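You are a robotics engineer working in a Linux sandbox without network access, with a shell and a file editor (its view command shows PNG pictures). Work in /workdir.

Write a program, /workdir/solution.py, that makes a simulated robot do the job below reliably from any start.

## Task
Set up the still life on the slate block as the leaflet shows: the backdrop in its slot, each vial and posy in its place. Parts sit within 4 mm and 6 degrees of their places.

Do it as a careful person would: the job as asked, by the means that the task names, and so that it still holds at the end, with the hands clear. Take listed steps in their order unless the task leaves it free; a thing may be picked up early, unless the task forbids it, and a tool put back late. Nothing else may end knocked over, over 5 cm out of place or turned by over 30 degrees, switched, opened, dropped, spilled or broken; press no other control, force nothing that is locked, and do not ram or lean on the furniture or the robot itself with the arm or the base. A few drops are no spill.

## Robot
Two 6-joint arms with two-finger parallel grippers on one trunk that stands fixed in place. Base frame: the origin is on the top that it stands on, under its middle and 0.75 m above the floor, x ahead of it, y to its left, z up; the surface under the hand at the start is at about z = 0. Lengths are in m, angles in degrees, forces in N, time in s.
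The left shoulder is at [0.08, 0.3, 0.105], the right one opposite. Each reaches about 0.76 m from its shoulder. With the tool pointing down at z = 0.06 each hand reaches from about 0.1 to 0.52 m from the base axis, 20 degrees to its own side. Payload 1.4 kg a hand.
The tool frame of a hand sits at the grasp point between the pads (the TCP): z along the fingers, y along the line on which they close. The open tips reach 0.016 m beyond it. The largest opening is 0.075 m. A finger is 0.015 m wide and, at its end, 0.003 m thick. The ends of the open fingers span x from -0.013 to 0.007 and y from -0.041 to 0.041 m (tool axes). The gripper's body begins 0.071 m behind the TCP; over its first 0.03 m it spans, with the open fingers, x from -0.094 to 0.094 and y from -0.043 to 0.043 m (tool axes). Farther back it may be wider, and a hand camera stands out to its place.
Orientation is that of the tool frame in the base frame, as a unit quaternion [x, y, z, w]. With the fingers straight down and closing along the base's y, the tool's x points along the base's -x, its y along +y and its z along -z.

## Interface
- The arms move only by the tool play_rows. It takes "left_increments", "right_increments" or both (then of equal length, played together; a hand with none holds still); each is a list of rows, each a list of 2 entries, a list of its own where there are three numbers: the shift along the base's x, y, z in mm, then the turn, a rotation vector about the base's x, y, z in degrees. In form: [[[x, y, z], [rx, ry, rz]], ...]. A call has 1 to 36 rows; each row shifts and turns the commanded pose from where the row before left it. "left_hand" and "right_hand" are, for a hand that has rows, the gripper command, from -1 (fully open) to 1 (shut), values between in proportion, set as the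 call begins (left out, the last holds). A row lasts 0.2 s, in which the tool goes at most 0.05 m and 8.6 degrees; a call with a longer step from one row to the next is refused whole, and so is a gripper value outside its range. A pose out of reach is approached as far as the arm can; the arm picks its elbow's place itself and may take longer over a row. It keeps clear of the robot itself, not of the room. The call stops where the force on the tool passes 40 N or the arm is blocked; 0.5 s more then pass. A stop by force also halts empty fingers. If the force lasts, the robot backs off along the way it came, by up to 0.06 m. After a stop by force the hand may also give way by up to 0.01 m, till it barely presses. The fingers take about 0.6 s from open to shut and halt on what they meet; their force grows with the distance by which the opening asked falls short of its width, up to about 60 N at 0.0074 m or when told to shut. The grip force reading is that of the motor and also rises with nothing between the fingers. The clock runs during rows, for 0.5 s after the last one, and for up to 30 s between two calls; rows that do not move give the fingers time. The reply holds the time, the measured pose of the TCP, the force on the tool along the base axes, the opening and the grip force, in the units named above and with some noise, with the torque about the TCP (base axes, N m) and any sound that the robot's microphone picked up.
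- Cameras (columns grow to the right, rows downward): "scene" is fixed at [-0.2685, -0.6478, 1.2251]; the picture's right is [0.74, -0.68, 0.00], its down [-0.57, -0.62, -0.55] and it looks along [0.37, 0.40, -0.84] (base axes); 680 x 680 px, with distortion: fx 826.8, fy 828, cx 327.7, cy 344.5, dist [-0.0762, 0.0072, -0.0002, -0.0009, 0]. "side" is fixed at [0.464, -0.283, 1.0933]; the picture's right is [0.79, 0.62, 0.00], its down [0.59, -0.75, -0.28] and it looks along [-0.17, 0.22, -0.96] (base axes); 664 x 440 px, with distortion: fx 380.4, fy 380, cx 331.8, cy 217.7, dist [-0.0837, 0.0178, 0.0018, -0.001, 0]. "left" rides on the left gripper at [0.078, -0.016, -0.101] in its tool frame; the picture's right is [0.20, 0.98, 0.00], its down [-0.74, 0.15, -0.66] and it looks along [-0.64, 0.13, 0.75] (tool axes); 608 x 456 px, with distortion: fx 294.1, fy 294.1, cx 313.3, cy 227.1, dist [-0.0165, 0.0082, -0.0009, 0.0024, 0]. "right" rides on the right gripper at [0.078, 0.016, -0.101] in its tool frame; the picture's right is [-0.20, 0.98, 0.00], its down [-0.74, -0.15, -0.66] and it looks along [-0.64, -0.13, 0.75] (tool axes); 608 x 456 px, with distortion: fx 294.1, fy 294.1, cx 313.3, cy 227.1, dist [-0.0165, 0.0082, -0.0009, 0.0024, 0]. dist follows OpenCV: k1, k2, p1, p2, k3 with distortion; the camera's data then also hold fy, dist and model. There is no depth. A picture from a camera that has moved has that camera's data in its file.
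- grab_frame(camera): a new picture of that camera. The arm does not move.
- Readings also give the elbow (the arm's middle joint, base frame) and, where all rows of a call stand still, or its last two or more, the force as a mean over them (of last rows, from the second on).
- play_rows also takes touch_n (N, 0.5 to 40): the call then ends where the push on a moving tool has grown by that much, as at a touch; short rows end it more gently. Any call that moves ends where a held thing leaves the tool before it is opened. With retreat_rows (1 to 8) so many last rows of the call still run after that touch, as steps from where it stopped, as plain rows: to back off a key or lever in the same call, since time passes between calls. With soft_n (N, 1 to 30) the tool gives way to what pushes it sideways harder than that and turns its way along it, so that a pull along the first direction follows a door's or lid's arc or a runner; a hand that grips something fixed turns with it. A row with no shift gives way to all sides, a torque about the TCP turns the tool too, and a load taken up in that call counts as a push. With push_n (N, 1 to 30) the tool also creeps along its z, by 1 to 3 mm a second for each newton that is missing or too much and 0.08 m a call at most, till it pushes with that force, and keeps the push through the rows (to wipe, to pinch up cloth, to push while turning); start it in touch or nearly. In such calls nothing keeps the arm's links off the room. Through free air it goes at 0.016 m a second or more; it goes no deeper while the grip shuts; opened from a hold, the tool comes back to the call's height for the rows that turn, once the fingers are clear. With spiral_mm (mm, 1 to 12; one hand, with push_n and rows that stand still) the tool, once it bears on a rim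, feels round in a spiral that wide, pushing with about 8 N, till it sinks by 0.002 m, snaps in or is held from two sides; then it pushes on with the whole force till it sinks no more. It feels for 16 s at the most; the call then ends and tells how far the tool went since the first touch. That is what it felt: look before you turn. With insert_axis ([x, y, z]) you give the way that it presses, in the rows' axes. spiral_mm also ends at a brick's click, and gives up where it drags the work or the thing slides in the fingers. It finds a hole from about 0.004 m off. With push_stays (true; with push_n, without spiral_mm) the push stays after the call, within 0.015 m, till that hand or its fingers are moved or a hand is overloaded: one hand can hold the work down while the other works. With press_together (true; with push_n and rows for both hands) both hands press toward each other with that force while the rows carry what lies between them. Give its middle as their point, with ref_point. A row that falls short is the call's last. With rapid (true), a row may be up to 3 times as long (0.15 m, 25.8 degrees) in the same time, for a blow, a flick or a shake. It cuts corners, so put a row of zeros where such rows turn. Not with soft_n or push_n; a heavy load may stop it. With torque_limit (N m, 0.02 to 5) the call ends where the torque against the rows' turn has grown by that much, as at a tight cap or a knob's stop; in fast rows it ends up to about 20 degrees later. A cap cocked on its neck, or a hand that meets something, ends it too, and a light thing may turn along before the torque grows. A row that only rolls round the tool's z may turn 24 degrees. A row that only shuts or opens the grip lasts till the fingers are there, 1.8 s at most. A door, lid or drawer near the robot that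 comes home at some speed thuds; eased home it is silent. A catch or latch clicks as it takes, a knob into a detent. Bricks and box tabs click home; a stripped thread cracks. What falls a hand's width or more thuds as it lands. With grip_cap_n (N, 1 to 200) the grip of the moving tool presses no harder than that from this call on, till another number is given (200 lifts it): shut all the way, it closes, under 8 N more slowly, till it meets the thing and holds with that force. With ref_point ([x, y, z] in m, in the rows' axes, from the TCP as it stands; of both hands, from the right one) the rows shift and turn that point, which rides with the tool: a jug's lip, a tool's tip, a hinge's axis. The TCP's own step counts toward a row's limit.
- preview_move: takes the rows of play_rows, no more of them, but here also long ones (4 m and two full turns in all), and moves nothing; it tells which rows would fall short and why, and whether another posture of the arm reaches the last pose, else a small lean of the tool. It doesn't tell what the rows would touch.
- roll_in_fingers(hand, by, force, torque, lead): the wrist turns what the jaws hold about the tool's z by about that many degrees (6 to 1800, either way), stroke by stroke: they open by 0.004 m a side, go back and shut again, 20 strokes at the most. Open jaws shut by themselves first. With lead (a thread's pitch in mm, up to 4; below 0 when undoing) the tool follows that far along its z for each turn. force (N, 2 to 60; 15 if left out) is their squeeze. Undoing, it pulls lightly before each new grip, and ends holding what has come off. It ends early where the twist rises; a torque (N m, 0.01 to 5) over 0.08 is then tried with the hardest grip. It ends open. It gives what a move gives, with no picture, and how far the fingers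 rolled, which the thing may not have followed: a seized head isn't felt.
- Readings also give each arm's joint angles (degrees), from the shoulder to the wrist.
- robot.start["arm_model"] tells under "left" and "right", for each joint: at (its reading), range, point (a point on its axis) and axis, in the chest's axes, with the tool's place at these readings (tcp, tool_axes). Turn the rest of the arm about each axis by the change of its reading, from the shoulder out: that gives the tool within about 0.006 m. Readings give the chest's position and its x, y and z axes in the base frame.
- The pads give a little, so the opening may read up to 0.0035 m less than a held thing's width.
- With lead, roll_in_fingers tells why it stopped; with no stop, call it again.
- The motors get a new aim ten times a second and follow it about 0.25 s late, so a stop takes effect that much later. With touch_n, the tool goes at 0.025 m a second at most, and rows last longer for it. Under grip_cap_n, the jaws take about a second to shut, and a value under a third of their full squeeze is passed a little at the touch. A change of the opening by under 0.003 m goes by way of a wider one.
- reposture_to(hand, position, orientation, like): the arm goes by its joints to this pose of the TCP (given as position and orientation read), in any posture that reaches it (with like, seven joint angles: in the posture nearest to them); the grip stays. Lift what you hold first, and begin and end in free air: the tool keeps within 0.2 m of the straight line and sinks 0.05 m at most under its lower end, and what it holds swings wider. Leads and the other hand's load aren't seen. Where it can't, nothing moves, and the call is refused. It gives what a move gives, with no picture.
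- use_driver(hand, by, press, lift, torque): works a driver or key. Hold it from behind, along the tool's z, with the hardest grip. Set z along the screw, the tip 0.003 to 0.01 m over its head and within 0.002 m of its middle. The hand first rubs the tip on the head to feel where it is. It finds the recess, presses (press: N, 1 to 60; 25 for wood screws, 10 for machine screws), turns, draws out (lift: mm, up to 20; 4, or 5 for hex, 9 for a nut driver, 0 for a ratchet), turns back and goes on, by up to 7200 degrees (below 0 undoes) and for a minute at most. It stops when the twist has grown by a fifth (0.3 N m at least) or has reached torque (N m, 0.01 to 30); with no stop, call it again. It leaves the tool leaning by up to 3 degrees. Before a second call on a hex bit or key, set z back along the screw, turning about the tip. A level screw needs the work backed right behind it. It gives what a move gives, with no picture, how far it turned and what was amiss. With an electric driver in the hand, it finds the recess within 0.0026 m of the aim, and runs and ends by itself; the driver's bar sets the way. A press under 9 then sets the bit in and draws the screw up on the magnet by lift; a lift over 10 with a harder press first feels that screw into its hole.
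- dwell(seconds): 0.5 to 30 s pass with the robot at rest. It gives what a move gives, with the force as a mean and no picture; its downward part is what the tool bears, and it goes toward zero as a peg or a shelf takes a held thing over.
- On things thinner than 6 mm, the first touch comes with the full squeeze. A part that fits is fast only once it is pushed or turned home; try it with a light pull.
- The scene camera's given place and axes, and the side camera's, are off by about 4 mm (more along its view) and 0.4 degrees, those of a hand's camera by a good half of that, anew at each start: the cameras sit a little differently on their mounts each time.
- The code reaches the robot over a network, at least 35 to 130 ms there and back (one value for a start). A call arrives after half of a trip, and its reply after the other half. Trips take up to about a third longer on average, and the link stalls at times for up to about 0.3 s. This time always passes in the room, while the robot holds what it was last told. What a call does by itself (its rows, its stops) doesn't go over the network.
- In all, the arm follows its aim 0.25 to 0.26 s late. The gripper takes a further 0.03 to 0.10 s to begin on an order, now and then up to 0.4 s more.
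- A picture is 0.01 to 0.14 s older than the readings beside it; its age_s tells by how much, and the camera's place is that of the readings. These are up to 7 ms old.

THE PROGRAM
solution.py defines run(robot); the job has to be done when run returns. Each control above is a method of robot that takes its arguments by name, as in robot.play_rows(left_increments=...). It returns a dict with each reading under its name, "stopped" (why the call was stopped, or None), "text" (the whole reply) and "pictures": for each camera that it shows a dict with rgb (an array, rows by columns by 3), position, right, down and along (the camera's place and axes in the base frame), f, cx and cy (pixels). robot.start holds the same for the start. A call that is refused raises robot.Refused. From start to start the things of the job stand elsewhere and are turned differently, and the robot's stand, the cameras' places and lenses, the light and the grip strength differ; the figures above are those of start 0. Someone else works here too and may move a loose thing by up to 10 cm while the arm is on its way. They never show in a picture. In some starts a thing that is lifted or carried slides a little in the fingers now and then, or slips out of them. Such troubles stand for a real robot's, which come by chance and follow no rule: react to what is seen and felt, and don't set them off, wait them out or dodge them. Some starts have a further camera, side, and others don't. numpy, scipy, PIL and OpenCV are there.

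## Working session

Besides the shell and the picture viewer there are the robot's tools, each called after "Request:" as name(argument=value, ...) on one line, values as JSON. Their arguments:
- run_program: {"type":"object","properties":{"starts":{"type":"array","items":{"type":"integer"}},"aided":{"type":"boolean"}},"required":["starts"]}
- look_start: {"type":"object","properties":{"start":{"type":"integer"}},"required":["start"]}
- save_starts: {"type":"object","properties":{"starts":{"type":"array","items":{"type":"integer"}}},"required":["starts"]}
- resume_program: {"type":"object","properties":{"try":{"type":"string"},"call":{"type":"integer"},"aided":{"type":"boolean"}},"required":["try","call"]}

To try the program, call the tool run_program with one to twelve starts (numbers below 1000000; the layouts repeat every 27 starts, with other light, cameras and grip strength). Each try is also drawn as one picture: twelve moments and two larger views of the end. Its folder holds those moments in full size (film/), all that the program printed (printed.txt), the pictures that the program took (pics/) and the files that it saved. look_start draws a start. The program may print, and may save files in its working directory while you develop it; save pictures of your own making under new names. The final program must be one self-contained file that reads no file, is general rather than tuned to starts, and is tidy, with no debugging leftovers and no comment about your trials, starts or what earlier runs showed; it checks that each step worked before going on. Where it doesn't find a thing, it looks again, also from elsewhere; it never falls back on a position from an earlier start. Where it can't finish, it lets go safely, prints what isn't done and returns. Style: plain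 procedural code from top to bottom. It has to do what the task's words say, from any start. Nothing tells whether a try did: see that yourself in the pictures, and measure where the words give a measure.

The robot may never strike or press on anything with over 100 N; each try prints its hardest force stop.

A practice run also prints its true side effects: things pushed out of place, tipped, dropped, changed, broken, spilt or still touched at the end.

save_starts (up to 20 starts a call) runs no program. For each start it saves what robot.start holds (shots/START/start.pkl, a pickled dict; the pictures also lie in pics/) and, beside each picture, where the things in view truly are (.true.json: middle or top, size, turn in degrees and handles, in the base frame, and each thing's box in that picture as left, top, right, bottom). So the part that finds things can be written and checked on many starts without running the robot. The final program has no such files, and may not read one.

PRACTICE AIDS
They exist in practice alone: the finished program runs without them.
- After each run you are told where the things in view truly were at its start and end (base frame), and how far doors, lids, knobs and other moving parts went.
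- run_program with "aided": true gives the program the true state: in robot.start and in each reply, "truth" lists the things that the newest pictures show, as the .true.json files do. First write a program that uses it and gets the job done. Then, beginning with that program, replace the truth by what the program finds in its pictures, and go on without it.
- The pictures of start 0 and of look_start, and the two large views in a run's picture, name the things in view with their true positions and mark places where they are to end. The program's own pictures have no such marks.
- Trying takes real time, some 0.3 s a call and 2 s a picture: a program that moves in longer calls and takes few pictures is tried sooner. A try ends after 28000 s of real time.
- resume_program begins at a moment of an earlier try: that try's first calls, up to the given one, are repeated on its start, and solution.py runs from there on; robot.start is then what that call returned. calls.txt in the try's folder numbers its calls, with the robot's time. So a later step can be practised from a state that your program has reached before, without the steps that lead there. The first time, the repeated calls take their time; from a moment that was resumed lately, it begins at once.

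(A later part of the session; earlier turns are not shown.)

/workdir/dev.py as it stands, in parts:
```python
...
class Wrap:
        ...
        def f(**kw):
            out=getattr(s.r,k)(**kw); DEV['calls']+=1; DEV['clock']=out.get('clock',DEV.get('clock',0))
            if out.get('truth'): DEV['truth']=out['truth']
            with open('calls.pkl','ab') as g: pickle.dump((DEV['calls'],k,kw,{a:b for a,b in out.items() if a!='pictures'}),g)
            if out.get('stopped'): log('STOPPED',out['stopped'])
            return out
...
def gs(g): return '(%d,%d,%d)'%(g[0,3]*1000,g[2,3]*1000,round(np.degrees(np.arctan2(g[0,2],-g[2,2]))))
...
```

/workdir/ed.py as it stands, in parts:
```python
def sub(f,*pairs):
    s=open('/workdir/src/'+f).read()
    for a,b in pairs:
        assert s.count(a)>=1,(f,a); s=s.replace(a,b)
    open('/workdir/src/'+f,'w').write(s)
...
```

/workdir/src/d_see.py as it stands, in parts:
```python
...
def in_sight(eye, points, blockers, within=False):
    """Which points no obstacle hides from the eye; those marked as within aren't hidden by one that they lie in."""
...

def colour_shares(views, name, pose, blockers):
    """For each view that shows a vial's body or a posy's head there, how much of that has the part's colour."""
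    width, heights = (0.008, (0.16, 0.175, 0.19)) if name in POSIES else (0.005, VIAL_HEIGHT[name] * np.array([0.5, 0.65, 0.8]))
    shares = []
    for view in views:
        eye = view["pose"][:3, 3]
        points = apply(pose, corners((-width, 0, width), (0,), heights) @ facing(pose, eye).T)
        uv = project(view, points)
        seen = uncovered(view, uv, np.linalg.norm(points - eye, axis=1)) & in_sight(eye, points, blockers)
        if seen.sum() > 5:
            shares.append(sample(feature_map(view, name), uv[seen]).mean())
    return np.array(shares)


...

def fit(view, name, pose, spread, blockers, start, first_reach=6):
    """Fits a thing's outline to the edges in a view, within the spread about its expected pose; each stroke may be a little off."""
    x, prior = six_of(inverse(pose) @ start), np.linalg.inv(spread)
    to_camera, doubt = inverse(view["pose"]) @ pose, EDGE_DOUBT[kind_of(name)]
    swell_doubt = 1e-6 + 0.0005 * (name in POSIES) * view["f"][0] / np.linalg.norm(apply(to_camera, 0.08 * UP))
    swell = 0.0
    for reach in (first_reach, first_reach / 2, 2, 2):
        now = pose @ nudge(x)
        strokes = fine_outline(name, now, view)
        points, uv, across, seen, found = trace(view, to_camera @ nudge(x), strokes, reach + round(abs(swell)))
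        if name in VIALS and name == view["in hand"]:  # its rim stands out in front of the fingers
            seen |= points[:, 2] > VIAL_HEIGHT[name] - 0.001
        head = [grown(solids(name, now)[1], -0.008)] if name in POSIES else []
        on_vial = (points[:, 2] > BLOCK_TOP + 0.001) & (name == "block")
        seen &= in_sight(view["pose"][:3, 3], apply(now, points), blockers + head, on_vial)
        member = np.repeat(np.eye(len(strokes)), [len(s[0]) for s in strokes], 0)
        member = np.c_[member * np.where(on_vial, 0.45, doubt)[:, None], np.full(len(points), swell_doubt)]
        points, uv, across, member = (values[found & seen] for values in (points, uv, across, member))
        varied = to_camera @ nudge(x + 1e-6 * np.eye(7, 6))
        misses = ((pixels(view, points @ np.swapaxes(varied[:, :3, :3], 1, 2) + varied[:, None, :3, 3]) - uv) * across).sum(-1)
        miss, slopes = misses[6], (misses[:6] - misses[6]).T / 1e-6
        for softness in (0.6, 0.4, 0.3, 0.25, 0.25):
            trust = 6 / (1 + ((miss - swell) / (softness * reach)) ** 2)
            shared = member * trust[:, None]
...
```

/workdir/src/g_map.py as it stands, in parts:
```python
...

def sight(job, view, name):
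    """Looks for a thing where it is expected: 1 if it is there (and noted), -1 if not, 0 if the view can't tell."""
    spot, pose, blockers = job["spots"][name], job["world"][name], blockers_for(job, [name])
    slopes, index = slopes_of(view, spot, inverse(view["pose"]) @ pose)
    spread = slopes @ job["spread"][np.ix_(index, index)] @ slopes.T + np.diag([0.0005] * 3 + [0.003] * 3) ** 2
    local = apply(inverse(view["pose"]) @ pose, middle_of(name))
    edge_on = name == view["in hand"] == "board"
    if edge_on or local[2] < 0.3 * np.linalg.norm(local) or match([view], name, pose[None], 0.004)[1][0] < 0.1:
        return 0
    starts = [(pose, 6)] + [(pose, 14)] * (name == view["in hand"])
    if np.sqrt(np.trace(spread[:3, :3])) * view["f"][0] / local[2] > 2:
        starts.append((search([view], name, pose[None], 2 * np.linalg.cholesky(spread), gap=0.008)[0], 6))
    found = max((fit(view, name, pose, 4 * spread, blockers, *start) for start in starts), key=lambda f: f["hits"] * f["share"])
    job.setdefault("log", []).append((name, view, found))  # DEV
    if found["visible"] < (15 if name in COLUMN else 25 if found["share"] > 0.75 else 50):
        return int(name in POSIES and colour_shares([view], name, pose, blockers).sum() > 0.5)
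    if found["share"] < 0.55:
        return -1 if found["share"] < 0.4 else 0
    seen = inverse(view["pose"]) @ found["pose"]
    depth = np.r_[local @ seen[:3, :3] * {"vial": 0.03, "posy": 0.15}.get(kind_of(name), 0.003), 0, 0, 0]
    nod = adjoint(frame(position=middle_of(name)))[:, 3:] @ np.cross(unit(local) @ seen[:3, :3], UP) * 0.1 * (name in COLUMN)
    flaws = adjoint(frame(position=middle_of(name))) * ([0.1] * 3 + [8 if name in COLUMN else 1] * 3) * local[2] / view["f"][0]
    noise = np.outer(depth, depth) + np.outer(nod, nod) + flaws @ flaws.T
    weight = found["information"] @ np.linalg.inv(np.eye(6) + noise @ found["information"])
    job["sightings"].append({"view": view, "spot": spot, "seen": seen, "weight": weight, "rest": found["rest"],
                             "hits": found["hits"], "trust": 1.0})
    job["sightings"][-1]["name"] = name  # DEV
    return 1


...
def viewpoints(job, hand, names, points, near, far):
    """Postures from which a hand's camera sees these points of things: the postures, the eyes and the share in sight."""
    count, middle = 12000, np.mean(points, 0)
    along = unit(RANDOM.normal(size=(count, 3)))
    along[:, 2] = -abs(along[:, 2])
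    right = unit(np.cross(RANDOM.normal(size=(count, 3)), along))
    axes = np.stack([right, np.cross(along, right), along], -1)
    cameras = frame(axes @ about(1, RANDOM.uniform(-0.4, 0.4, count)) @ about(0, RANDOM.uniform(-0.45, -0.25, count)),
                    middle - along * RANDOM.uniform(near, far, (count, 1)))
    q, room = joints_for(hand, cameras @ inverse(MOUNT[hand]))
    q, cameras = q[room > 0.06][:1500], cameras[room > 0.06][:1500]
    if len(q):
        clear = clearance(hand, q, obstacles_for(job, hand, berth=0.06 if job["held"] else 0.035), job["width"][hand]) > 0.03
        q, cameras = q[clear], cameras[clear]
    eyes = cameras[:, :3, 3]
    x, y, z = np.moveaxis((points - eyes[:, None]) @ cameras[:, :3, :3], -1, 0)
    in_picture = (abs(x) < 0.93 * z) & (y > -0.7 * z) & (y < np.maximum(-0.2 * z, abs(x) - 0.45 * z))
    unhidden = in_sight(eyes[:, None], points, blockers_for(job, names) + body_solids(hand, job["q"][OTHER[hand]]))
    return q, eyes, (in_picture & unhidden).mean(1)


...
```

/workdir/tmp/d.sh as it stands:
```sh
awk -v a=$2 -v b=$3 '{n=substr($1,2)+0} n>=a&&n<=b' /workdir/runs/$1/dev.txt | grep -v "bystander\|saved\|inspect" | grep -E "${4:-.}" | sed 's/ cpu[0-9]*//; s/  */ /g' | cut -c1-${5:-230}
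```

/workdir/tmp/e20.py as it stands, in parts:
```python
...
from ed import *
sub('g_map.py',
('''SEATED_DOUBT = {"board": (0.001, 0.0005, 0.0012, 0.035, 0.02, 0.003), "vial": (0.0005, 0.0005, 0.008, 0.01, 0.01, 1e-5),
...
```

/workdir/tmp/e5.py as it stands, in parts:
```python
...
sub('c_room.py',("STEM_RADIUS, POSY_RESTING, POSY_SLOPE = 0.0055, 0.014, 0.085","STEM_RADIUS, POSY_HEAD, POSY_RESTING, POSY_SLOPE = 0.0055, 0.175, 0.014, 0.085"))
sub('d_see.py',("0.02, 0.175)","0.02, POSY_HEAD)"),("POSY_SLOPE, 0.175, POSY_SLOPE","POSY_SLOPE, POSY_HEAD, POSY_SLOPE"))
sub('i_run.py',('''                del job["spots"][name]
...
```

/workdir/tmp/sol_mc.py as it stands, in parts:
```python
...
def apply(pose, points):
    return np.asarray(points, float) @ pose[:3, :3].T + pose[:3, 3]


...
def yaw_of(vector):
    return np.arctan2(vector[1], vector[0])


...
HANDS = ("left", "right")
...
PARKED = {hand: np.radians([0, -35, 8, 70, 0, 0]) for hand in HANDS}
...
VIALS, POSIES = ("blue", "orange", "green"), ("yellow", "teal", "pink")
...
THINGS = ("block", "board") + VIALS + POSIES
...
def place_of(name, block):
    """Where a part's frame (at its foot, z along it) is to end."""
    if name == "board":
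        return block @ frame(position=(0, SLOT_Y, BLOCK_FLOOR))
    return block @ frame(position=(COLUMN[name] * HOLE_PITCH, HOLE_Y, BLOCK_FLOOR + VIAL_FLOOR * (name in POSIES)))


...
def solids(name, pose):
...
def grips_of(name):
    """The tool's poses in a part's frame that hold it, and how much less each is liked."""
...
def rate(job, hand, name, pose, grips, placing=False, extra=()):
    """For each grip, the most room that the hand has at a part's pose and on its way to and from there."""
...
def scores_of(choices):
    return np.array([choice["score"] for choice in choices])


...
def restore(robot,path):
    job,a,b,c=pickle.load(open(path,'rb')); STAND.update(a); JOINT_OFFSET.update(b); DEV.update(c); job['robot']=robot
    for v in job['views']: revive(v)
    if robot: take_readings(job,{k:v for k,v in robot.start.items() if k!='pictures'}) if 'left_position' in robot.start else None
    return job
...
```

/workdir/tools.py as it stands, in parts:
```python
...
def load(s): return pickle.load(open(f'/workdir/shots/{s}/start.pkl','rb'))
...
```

View /workdir/tmp/ov.png

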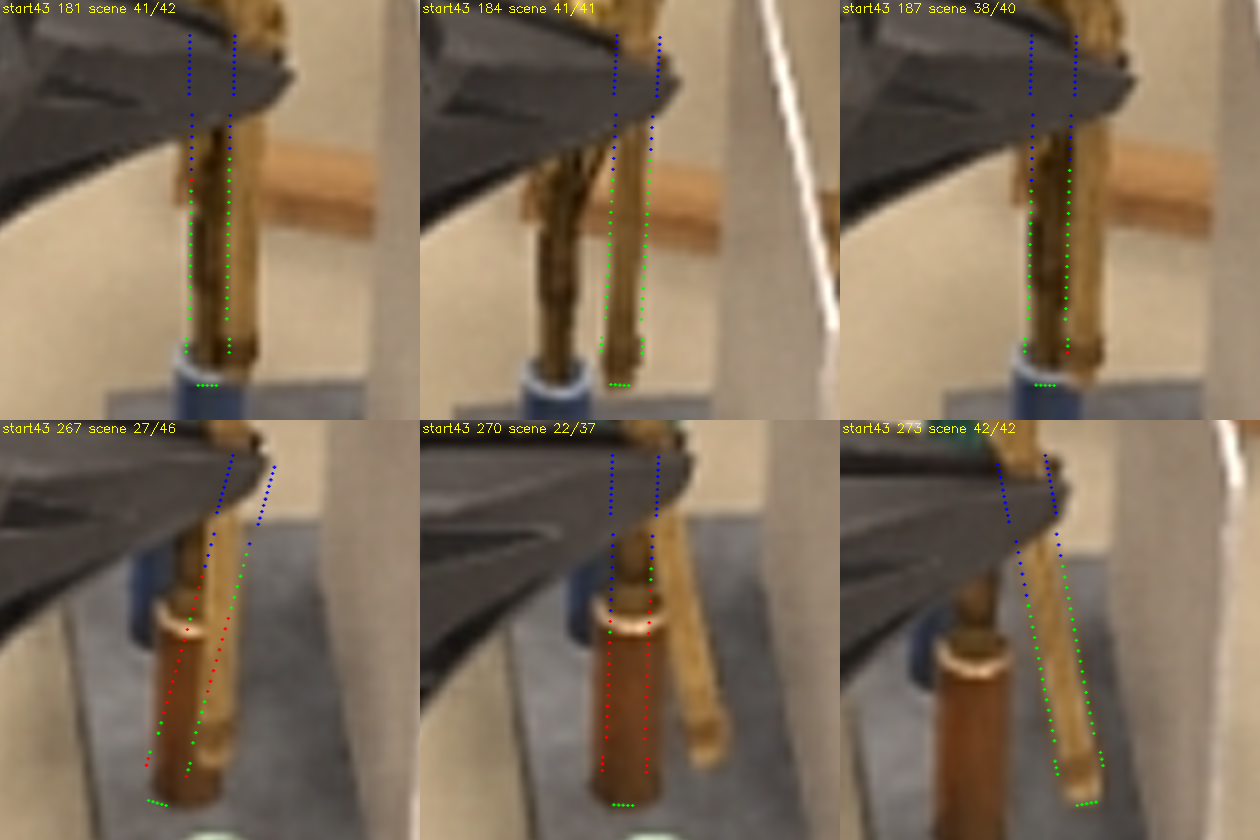

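```bash
cd /workdir && python - <<'EOF'
from ed import *
sub('d_see.py',('def fit(view, name, pose, spread, blockers, start, first_reach=6):','def fit(view, name, pose, spread, blockers, lookalikes, start, first_reach):'),
('''        seen &= in_sight(view["pose"][:3, 3], apply(now, points), blockers + head, on_vial)
''','''        seen &= in_sight(eye, apply(now, points), blockers + head, on_vial) & stands_out(eye, apply(now, points), lookalikes)
'''),
('''    swell = 0.0
''','''    eye, swell = view["pose"][:3, 3], 0.0
'''),
('''def colour_shares(''','''def stands_out(eye, points, lookalikes):
    """Which points have none of these obstacles behind them."""
    return in_sight(eye, eye + 3 * (points - eye), lookalikes)


def colour_shares('''))
sub('g_map.py',('''def sight(job''','''def lookalikes_of(job, name):
    """What a posy's stem can be mistaken for."""
    others = [other for other in (*POSIES, "orange") if name in POSIES and other != name and other in job["world"]]
    return [solid for other in others for solid in solids(other, job["world"][other])]


def sight(job'''),
('''    found = max((fit(view, name, pose, 4 * spread, blockers, *start) for start in starts), key=lambda f: f["hits"] * f["share"])
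''','''    fits = [fit(view, name, pose, 4 * spread, blockers, lookalikes_of(job, name), *start) for start in starts]
    found = max(fits, key=lambda result: result["hits"] * result["share"])
'''),
('''    return q, eyes, (in_picture & unhidden).mean(1)''','''    return q, eyes, (in_picture & unhidden & stands_out(eyes[:, None], points, lookalikes_of(job, names[0]))).mean(1)'''))
EOF
grep -n "fit(" src/*.py dev.py | cut -c1-120
cat > tmp/t41.py <<'EOF'
exec(open('/workdir/an.py').read())
for a in sys.argv[1:]:
    seed,name=a.split(':'); W=pickle.load(open('/workdir/tmp/mc/%s.pkl'%seed,'rb'))
    for n in THINGS[1:]:
        if name!='board' and (n=='board' or name in POSIES and n in VIALS): W[n]=place_of(n,W['block'])
    job=dict(world=W,q=PARKED,held={},mishaps=0); grips,dis=grips_of(name)
    print(a,{k:(v[:2,3]*1000).round().tolist()+[round(np.degrees(yaw_of(v[:3,2 if k in POSIES else 0])))] for k,v in W.items() if k not in VIALS})
    for hand in HANDS:
        for what,pose,pl,j in (('take',W[name],False,job),('take alone',W[name],False,dict(job,world={})),('place',place_of(name,W['block']),True,job)):
            s=scores_of(rate(j,hand,name,pose,grips,pl))
            if s.max()>-.5: print('  ',hand,what,[(gs(grips[k]),float(round(s[k]*1000,1))) for k in np.argsort(-s)[:5] if s[k]>-.5])
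EOF
python tmp/t41.py 12:teal 64:teal 41:pink
```

```text
src/d_see.py:398:def fit(view, name, pose, spread, blockers, lookalikes, start, first_reach):
src/g_map.py:96:    fits = [fit(view, name, pose, 4 * spread, blockers, lookalikes_of(job, name), *start) for start in s
12:teal {'block': [447.0, -213.0, -137], 'board': [469.0, -235.0, -137], 'pink': [518.0, -317.0, -37], 'yellow': [477.0, -373.0, -37], 'teal': [656.0, -240.0, -55], 'rest': [542.0, -336.0, -37], 'holder': [243.0, 100.0, -35], 'leaflet': [562.0, 16.0, -49], 'table': [379.0, -171.0, -45]}
   left place [('(-6,60,82)', 16.4), ('(-6,78,100)', 8.1), ('(-6,102,100)', 8.1), ('(0,60,100)', 1.9), ('(0,80,100)', 1.1)]
   right take [('(-5,55,125)', 0.9), ('(-5,75,125)', 0.2), ('(0,60,125)', -3.3)]
   right take alone [('(-5,55,125)', 8.7), ('(6,56,-120)', 8.6), ('(6,76,-120)', 4.9), ('(0,60,-120)', 3.5), ('(0,60,125)', 3.5)]
   right place [('(-6,60,82)', 16.3), ('(5,63,-58)', 15.1), ('(5,83,-58)', 15.1), ('(5,107,-58)', 15.1), ('(0,104,-50)', 15.0)]
64:teal {'block': [399.0, -301.0, -137], 'board': [420.0, -323.0, -137], 'pink': [518.0, -317.0, -37], 'yellow': [477.0, -373.0, -37], 'teal': [641.0, -289.0, -53], 'rest': [542.0, -336.0, -37], 'holder': [243.0, 100.0, -35], 'leaflet': [562.0, 16.0, -49], 'table': [379.0, -171.0, -45]}
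   left place [('(-6,60,82)', 16.4), ('(-6,78,100)', 8.1), ('(-6,102,100)', 8.1), ('(0,60,100)', 1.9), ('(0,80,100)', 1.1)]
   right take [('(-5,55,125)', 4.0), ('(-5,75,125)', 2.8), ('(0,60,125)', -0.5), ('(0,80,125)', -1.6), ('(-5,99,125)', -1.7)]
   right take alone [('(-5,55,125)', 11.2), ('(-5,75,125)', 8.8), ('(0,60,125)', 5.8), ('(0,80,125)', 3.5), ('(-5,99,125)', -0.4)]
   right place [('(-6,60,82)', 15.7), ('(5,63,-58)', 15.1), ('(5,83,-58)', 15.1), ('(5,107,-58)', 15.1), ('(0,104,-50)', 15.1)]
41:pink {'block': [176.0, 169.0, -154], 'board': [189.0, 141.0, -154], 'pink': [338.0, -179.0, -93], 'yellow': [268.0, -175.0, -93], 'teal': [421.0, -202.0, -73], 'rest': [337.0, -210.0, -93], 'holder': [396.0, 377.0, -105], 'leaflet': [628.0, 44.0, -89], 'table': [345.0, 15.0, -90]}
   left take alone [('(-5,55,125)', 14.0), ('(0,60,125)', 8.3), ('(0,80,125)', 0.8), ('(-5,75,125)', -1.6)]
   right take [('(5,107,-58)', 19.1), ('(5,83,-58)', 19.1), ('(6,82,-68)', 18.8), ('(6,106,-68)', 18.8), ('(6,81,-80)', 18.6)]
   right take alone [('(5,107,-58)', 19.1), ('(5,63,-58)', 19.1), ('(5,83,-58)', 19.1), ('(6,62,-68)', 18.8), ('(6,82,-68)', 18.8)]
   right place [('(4,109,-42)', -12.6), ('(0,104,-50)', -19.2), ('(5,108,-50)', -19.7), ('(0,60,72)', -23.9), ('(-6,62,72)', -24.7)]
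```

```bash
cd /workdir && cat build.py; ls *.py
```

```text
import glob,re,sys
parts=[]
for f in sorted(glob.glob('/workdir/src/[a-z]_*.py')):
    s=re.sub(r'^from [a-z]_\w+ import \*\n','',open(f).read(),flags=re.M)
    if len(sys.argv)==1: s=re.sub(r'^.*# DEV\n','',s,flags=re.M)
    parts.append(s.strip('\n'))
for f in sys.argv[1:]: parts.append(open(f).read())
open('/workdir/solution.py','w').write('\n\n\n'.join(parts)+'\n')
compile(open('/workdir/solution.py').read(),'solution.py','exec')
an.py
build.py
dev.py
ed.py
fake.py
fake2.py
solution.py
tools.py
```

```bash
cd /workdir && cat > res.py <<'EOF'
RESUME='/workdir/runs/020_start50/job_326_trouble.pkl'
def begin(robot):
    job=restore(robot,RESUME); job['adrift']={'right'}; return job
def survey(job): raise RuntimeError('resumed')
EOF
python build.py dev.py res.py
```

```text
(no output)
```

Request:
resume_program(try="020_start50", call=326, aided=true)

```text
start 50: the program ran to its end; ended at 1078 s after 231 calls; force stops 0; side effects: none; picture: runs/021_start50/film.png
truly, at the start (base frame, m): slate block middle [0.267, -0.055, 0.015], turned 5.0 degrees; backdrop board middle [0.493, 0.079, 0.116], turned -64.0 degrees; short glass vial middle [0.365, 0.127, 0.028], turned 52.0 degrees; pink dried posy middle [0.327, -0.432, 0.02], turned -69.0 degrees; medium glass vial middle [0.341, -0.152, 0.036], turned -113.0 degrees; yellow dried posy middle [0.261, -0.457, 0.02], turned -69.0 degrees; tall glass vial middle [0.285, 0.186, 0.044], turned -84.0 degrees; teal dried posy middle [0.392, -0.407, 0.02], turned -69.0 degrees; stem rest middle [0.3, -0.362, 0.007], turned -69.0 degrees; slotted block middle [0.494, 0.08, 0.013], turned -64.0 degrees; clear pane middle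 [0.276, 0.663, 0.095], turned -90.0 degrees; slotted block middle [0.277, 0.663, 0.013], turned -90.0 degrees; still life leaflet middle [0.622, -0.25, 0.133], turned -87.0 degrees
truly, at the end (base frame, m): slate block middle [0.267, -0.055, 0.015], turned 5.0 degrees; backdrop board middle [0.264, -0.024, 0.118], turned 5.0 degrees; short glass vial middle [0.334, -0.067, 0.036], turned 158.0 degrees; pink dried posy middle [0.334, -0.068, 0.118], turned 65.0 degrees; medium glass vial middle [0.204, -0.079, 0.044], turned -120.0 degrees; yellow dried posy middle [0.203, -0.077, 0.118], turned 29.0 degrees; tall glass vial middle [0.269, -0.073, 0.052], turned -22.0 degrees; teal dried posy middle [0.269, -0.072, 0.118], turned 5.0 degrees; stem rest middle [0.3, -0.362, 0.007], turned -69.0 degrees; still life leaflet middle [0.622, -0.25, 0.133], turned -87.0 degrees; slotted block middle [0.493, 0.08, 0.013], turned -64.0 degrees
resumed
The still life is set up.
```

```bash
cd /workdir; sh tmp/d.sh 021_start50 0 999 "PLAN|TROUBLE|gripped|OFFER|REVIEW|STRAI|SLID|BYST" 150;  cat tmp/f0.txt tmp/f1.txt | wc -l; cat tmp/f0.txt tmp/f1.txt | grep -v "set()" | cut -c1-260; grep -l "clear pane" shots/*/pics/*.true.json | cut -d/ -f2 | sort -nu | tr '\n' ' '; cat shots/*/pics/*.true.json | grep -o '"name": *"[^"]*"' | sort | uniq -c
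```

```text
[326 643s] TROUBLE resumed [] 
[341 672s] PLAN pink 0.018 right (-6,104,82) None
[356 701s] gripped pink change [-0.1 0. 0. 0. 0. -0. ] width 0.0054 miss [-0.6 -0.5 0.9 -0.3 -0.2 -0.1]
[373 734s] OFFER pink 1 (4, 0) -1.0 [0. 1.3 7. ] [ 0.2 2.4 -4.7] [ 1.3 -1.1 -7.8] true off [ 1. 3.2 43. ] tilt 1
[388 758s] REVIEW pink 5 [-0.3 -0.2 -0. ] true [ 0.6 -0.8 0. ] tilt 0
[388 758s] PLAN teal 0.008 right (-6,104,82) [ 0.16 -0.17 0.01]
[403 790s] gripped teal change [ 0.1 -0. -0. -0. -0. 0. ] width 0.0054 miss [-0.8 1.1 2. 0.5 -0.1 0. ]
[430 837s] PLAN teal 0.009 right (6,105,-80) None
[441 861s] gripped teal change [-0.2 0.1 -0. 0. 0. 0.1] width 0.0054 miss [-1.1 -0.1 0.6 -0. 0.2 -0.2]
[465 904s] PLAN teal 0.013 right held [ 0.24 -0.47 0.01]
[491 950s] PLAN teal 0.013 right (5,107,-58) None
[505 976s] gripped teal change [ 0. 0.3 0.2 0. -0. 0. ] width 0.0054 miss [-1.1 0. -0.4 0.1 -0.3 0.1]
[525 1019s] OFFER teal 1 (4, 0) -1.0 [-1.6 0.1 7. ] [ 0.3 0.1 -3.2] [-1.1 -1.8 -6.9] [ 0.5 -0.1 -10.4] true off [ 0.6 1.9 72. ] tilt 0
[538 1037s] REVIEW teal 3 [ 0. 0. -0.] true [0.5 0.9 0. ] tilt 0
[542 1048s] REVIEW board 2 [-0. 0. 0.1] true [-0.3 0.1 0. ] tilt 0
[548 1063s] REVIEW yellow 4 [-0.2 1.4 0. ] true [-0.7 1.7 0. ] tilt 0
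[551 1063s] REVIEW teal 2 [ 0. -0. -0.] true [0.5 0.9 0. ] tilt 0
[556 1074s] REVIEW pink 4 [ 0.2 -0.1 -0. ] true [ 0.6 -0.8 0. ] tilt 0
78
12 lay 12 Not in its place: teal posy cpu 25 plans 10 min 0.010 {'block': [41, 29], 'teal': [72, -2], 'blue': [11, -66]} {'no grip brings the teal posy to its place'}
27 lay 1 The still life is set up. cpu 35 plans 14 min 0.006 {'block': [-48, -18], 'yellow': [37, -86], 'green': [-15, -59], 'board': [32, -43]} {'no grip brings the pink posy to its place'}
41 lay 15 Not in its place: yellow posy, cpu 37 plans 8 min 0.000 {'block': [-80, -44], 'teal': [48, -15], 'green': [73, -59], 'board': [-48, 8]} {'no grip brings the pink posy to its place'}
44 lay 18 The still life is set up. cpu 12 plans 11 min 0.010 {'block': [-34, 55], 'pink': [31, 42], 'blue': [-64, -35]} {"the green vial doesn't go into its place"}
51 lay 26 The still life is set up. cpu 40 plans 14 min 0.002 {'block': [-53, 7], 'teal': [99, -10], 'green': [31, -30], 'board': [9, -41]} {"the board can't be set in with this grip"}
64 lay 12 Not in its place: teal posy cpu 32 plans 10 min 0.008 {'block': [-7, -59], 'teal': [60, -49], 'green': [-60, 42]} {'no grip brings the teal posy to its place'}
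77 lay 26 The still life is set up. cpu 35 plans 14 min 0.008 {'block': [-13, 59], 'yellow': [-17, -42], 'green': [-76, -9], 'board': [27, 32]} {"the board can't be set in with this grip"}
0 8 9 10 11 13 14 23 26 27 35 36 37 38 5003 10004 999999     196 "name": "backdrop board"
     68 "name": "clear pane"
    196 "name": "medium glass vial"
    196 "name": "pink dried posy"
    196 "name": "short glass vial"
    196 "name": "slate block"
    260 "name": "slotted block"
    196 "name": "stem rest"
    168 "name": "still life leaflet"
    196 "name": "tall glass vial"
    196 "name": "teal dried posy"
    196 "name": "yellow dried posy"
```

```bash
cd /workdir && ls && wc -l src/*.py && cat build.py
```

```text
an.py
build.py
dev.py
ed.py
fake.py
fake2.py
pics
res.py
runs
shots
solution.py
src
start0
tmp
tools.py
   143 src/a_kin.py
    53 src/b_cam.py
   181 src/c_room.py
   431 src/d_see.py
   278 src/e_plan.py
   237 src/f_move.py
   398 src/g_map.py
   394 src/h_hand.py
   175 src/i_run.py
  2290 total
import glob,re,sys
parts=[]
for f in sorted(glob.glob('/workdir/src/[a-z]_*.py')):
    s=re.sub(r'^from [a-z]_\w+ import \*\n','',open(f).read(),flags=re.M)
    if len(sys.argv)==1: s=re.sub(r'^.*# DEV\n','',s,flags=re.M)
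    parts.append(s.strip('\n'))
for f in sys.argv[1:]: parts.append(open(f).read())
open('/workdir/solution.py','w').write('\n\n\n'.join(parts)+'\n')
compile(open('/workdir/solution.py').read(),'solution.py','exec')
```

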